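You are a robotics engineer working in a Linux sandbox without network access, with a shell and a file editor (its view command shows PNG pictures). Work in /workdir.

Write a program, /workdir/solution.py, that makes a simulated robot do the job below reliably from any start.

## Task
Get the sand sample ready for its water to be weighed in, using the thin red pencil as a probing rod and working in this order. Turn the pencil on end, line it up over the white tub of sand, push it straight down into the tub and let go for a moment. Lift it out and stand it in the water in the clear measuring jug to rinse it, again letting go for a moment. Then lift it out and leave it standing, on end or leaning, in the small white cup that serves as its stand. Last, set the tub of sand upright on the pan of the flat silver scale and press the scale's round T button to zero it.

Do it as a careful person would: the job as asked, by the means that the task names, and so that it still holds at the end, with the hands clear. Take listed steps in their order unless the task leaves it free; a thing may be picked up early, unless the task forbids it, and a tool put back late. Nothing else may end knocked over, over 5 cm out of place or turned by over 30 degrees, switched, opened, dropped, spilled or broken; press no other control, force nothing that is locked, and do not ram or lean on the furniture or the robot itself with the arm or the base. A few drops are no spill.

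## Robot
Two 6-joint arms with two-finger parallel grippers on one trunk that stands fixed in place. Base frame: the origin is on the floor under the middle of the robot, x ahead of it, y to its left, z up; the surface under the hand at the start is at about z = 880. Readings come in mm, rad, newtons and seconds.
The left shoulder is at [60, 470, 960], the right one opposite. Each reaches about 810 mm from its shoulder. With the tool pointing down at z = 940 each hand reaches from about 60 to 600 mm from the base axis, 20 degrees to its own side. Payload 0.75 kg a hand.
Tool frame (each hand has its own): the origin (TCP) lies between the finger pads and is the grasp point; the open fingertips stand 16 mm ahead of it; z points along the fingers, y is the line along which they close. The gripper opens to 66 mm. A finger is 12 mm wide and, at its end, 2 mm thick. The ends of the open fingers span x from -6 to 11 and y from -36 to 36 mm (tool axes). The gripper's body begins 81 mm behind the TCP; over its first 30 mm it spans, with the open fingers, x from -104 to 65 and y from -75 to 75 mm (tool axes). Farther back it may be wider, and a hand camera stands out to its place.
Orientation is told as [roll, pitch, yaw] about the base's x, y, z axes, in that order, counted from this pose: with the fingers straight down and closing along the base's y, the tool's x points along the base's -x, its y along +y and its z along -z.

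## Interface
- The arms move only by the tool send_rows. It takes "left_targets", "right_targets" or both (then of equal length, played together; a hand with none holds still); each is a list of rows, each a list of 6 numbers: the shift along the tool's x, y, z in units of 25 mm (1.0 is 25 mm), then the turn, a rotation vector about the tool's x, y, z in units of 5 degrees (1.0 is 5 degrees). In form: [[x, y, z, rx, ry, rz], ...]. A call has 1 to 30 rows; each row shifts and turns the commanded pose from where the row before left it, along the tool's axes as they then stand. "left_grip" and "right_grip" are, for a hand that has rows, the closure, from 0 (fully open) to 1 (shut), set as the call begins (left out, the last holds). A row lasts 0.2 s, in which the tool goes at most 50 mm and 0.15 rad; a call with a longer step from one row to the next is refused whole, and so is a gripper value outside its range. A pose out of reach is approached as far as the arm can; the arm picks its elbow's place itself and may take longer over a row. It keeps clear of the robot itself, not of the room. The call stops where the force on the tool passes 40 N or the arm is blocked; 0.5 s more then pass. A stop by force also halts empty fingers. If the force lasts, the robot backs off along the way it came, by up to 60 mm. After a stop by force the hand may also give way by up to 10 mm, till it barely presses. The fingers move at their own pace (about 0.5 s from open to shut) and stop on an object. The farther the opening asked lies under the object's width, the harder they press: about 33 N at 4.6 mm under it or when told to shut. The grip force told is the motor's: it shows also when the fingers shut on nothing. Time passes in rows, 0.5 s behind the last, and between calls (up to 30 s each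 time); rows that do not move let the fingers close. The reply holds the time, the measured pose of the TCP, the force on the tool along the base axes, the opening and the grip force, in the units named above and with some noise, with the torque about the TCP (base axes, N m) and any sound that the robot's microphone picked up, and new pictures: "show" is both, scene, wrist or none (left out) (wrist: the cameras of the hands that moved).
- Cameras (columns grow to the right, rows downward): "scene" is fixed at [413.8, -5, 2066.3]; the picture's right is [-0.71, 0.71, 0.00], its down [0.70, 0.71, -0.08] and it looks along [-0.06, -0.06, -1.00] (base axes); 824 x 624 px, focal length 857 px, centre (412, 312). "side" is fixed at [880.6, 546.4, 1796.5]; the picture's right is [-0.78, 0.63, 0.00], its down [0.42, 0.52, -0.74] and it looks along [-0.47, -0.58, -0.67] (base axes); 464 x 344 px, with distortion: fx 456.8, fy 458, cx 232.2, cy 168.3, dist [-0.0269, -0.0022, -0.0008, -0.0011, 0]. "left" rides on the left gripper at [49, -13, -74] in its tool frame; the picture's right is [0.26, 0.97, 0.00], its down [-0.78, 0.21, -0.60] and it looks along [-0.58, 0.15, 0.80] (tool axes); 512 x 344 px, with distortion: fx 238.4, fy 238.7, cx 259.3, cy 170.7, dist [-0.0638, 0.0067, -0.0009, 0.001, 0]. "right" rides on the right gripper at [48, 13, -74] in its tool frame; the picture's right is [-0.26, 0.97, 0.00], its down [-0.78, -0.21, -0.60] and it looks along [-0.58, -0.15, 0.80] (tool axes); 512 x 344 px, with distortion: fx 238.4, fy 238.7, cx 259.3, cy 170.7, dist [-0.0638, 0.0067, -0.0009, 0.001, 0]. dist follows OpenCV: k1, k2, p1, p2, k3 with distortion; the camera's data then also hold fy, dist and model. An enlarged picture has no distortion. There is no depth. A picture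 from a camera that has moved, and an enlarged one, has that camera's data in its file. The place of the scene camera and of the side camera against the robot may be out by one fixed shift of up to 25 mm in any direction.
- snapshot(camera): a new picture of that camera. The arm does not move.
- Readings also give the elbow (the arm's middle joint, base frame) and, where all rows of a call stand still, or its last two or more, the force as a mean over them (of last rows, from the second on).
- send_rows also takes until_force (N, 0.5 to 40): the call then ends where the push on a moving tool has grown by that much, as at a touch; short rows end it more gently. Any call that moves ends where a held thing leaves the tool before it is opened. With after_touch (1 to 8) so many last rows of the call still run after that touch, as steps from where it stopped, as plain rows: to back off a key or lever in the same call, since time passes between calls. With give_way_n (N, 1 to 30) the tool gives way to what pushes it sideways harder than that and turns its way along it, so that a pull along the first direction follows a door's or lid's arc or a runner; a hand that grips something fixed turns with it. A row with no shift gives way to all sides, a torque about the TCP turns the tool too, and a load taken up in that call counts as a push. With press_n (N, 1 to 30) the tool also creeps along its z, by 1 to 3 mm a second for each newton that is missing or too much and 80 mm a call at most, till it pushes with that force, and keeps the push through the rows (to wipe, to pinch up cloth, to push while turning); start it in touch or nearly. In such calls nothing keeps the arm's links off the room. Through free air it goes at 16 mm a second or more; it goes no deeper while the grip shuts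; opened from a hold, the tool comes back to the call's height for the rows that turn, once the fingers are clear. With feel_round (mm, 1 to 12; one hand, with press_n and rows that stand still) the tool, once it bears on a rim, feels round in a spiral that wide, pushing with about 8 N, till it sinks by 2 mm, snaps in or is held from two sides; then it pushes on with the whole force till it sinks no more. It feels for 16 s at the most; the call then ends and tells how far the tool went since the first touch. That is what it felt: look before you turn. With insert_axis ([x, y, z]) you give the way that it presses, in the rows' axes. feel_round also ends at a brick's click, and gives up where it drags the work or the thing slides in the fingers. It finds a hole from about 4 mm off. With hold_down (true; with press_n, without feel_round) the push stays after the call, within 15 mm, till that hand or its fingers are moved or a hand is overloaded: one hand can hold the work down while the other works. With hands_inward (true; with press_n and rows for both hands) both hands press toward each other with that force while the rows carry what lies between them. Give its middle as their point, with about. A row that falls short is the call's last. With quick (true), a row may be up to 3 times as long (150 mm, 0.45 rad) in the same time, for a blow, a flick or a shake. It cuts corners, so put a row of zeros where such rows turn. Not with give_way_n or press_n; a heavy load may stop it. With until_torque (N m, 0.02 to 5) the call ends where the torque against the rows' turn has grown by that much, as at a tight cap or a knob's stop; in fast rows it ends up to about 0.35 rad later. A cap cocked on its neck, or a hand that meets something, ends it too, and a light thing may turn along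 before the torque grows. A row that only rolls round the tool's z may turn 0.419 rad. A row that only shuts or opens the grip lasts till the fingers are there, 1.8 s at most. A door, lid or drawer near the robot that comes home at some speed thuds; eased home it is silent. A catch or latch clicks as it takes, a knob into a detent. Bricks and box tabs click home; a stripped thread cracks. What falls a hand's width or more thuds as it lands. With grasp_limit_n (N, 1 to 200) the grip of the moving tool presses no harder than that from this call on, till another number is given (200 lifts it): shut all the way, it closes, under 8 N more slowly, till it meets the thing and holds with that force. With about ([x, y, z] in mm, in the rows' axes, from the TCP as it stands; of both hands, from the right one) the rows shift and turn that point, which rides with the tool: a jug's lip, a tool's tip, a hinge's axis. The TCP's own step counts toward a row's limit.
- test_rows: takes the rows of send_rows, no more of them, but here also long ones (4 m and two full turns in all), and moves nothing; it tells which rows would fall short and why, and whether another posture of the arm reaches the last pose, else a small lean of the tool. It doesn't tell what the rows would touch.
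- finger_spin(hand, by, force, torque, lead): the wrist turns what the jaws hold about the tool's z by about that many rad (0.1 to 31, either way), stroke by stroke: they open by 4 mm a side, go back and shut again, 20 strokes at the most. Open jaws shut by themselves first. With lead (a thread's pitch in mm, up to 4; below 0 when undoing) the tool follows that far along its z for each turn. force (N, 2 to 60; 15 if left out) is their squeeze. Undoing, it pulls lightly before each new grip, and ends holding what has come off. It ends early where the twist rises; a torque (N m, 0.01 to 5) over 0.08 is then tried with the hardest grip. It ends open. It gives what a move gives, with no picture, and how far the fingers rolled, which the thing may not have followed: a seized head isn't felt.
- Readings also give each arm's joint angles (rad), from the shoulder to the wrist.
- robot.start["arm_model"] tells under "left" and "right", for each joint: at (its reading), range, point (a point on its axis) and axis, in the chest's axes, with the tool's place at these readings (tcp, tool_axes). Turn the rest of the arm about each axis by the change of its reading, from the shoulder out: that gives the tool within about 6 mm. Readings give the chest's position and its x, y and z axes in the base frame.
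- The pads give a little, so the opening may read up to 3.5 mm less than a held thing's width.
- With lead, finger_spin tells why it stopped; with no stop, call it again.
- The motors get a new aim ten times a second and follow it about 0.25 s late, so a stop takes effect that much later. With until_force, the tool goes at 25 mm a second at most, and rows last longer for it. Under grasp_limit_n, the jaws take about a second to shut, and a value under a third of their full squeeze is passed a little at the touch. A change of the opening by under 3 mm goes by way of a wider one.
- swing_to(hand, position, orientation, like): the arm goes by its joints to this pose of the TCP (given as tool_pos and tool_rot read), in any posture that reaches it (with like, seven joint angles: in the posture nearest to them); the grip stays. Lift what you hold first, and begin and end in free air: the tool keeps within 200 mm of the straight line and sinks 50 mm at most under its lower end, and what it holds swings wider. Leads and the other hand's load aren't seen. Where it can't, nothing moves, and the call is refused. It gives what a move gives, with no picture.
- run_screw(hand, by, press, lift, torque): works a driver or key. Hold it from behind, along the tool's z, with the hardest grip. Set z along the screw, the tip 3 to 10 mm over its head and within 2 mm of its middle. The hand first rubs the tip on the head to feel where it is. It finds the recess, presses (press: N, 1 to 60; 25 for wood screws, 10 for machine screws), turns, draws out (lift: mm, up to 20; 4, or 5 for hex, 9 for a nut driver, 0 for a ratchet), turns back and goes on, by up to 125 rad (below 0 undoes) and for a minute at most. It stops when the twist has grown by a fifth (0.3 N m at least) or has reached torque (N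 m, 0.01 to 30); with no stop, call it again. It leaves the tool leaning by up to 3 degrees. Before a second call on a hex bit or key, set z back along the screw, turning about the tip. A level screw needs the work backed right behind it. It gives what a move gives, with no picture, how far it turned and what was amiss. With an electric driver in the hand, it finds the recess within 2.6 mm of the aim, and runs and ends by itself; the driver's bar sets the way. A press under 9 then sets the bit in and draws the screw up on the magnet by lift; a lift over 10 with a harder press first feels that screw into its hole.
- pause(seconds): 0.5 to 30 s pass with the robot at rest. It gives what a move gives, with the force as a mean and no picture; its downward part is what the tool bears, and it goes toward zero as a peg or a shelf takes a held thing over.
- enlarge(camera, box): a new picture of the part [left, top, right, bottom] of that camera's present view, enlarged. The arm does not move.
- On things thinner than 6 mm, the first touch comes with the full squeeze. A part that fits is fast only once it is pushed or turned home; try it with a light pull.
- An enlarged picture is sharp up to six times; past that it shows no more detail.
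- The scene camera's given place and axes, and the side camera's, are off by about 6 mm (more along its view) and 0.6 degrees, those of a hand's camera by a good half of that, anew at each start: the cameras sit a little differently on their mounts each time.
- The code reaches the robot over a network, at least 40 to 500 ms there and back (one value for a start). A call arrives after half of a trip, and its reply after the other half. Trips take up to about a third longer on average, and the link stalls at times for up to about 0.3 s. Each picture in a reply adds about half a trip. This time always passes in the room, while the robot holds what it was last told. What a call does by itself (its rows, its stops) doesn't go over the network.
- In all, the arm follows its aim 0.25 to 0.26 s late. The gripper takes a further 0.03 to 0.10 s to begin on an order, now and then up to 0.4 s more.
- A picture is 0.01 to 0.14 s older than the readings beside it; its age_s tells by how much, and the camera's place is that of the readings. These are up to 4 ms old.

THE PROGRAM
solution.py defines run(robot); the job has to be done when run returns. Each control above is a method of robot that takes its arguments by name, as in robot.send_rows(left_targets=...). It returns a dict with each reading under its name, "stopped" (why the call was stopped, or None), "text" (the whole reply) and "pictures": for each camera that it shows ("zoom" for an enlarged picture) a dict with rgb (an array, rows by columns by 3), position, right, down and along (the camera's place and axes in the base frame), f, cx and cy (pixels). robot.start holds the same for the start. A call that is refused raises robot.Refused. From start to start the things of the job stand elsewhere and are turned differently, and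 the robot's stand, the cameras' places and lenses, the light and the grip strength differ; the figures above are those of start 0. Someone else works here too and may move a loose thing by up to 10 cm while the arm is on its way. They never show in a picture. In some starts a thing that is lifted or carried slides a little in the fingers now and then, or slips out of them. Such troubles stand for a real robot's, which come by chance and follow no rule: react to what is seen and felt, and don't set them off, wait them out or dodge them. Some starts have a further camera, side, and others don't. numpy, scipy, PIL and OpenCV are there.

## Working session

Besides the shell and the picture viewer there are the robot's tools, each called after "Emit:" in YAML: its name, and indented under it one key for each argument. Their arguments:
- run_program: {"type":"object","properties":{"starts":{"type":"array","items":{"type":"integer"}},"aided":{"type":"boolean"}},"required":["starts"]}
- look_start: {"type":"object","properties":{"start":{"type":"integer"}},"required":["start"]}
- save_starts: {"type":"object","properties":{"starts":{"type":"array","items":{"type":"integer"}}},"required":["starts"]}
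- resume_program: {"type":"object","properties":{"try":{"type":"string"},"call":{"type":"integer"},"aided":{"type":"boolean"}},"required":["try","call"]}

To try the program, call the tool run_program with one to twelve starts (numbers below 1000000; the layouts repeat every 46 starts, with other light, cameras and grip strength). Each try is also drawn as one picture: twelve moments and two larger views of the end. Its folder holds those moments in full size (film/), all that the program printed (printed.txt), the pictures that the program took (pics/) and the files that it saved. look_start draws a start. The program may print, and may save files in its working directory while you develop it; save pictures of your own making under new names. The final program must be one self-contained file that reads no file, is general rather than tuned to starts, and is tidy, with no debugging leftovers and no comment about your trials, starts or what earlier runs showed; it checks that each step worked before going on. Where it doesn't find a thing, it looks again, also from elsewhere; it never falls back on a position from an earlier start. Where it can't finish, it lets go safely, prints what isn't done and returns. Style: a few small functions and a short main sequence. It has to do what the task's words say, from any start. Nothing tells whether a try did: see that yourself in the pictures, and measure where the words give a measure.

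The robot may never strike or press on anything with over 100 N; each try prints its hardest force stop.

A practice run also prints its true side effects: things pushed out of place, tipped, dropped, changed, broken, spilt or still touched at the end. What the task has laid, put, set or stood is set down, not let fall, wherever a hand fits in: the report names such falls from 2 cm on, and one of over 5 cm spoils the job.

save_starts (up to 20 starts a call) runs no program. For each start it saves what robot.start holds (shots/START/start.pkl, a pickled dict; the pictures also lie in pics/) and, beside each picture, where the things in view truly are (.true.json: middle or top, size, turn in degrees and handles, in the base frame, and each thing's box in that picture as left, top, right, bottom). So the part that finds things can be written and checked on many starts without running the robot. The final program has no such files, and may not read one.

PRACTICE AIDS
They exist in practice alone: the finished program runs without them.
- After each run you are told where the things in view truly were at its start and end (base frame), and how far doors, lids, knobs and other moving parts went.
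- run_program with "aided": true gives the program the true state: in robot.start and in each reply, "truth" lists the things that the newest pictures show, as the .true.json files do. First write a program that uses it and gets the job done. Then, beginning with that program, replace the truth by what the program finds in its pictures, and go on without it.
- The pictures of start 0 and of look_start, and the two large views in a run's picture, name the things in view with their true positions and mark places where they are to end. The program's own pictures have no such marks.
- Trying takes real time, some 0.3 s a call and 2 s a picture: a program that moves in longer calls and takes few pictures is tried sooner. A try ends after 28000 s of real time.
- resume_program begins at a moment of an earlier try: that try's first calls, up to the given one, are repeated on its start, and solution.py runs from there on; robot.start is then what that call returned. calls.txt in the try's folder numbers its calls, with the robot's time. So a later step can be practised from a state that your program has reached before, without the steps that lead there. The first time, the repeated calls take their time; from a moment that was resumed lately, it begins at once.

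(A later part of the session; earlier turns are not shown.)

View /workdir/dev/a.png

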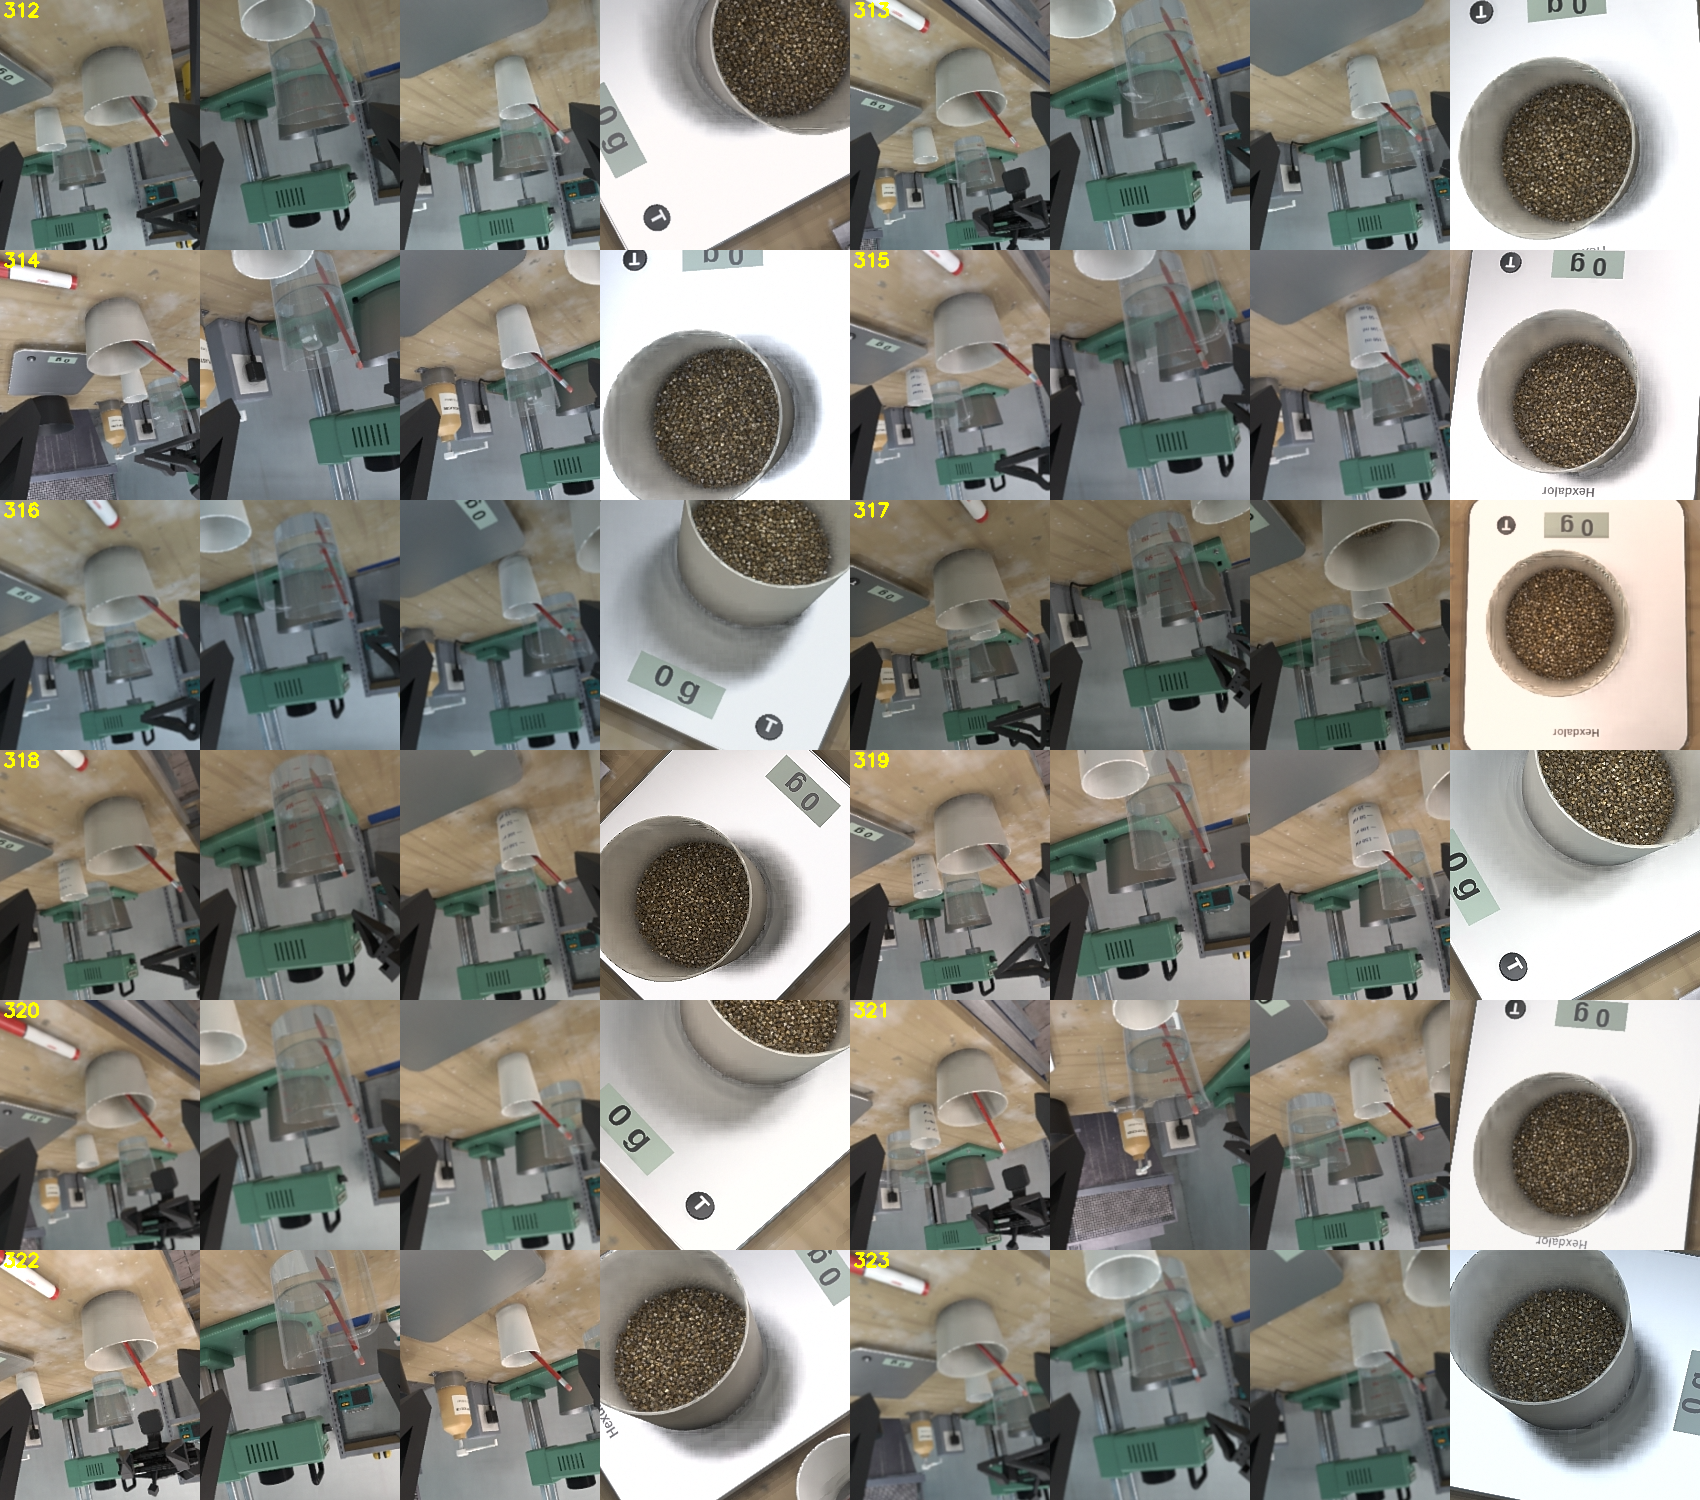

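View /workdir/dev/b.png

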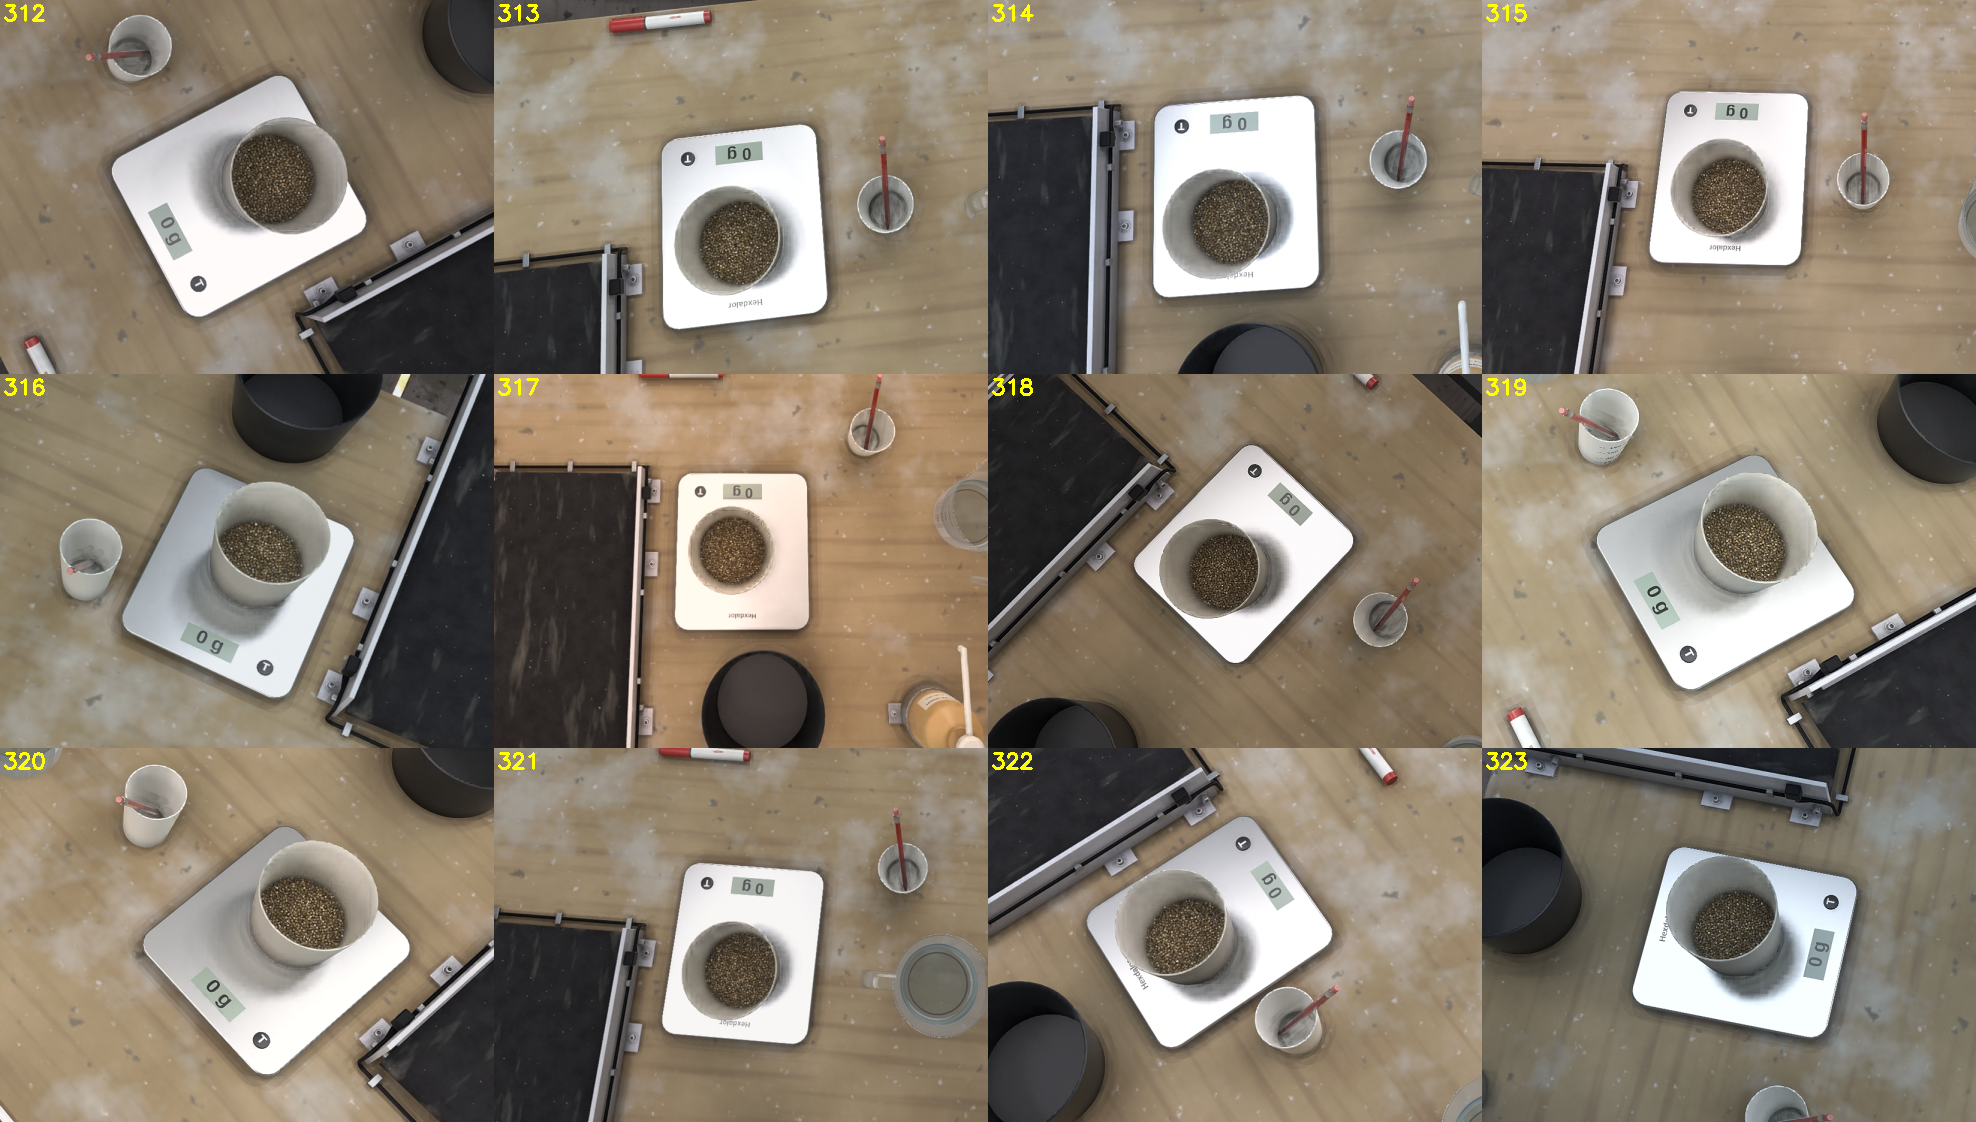

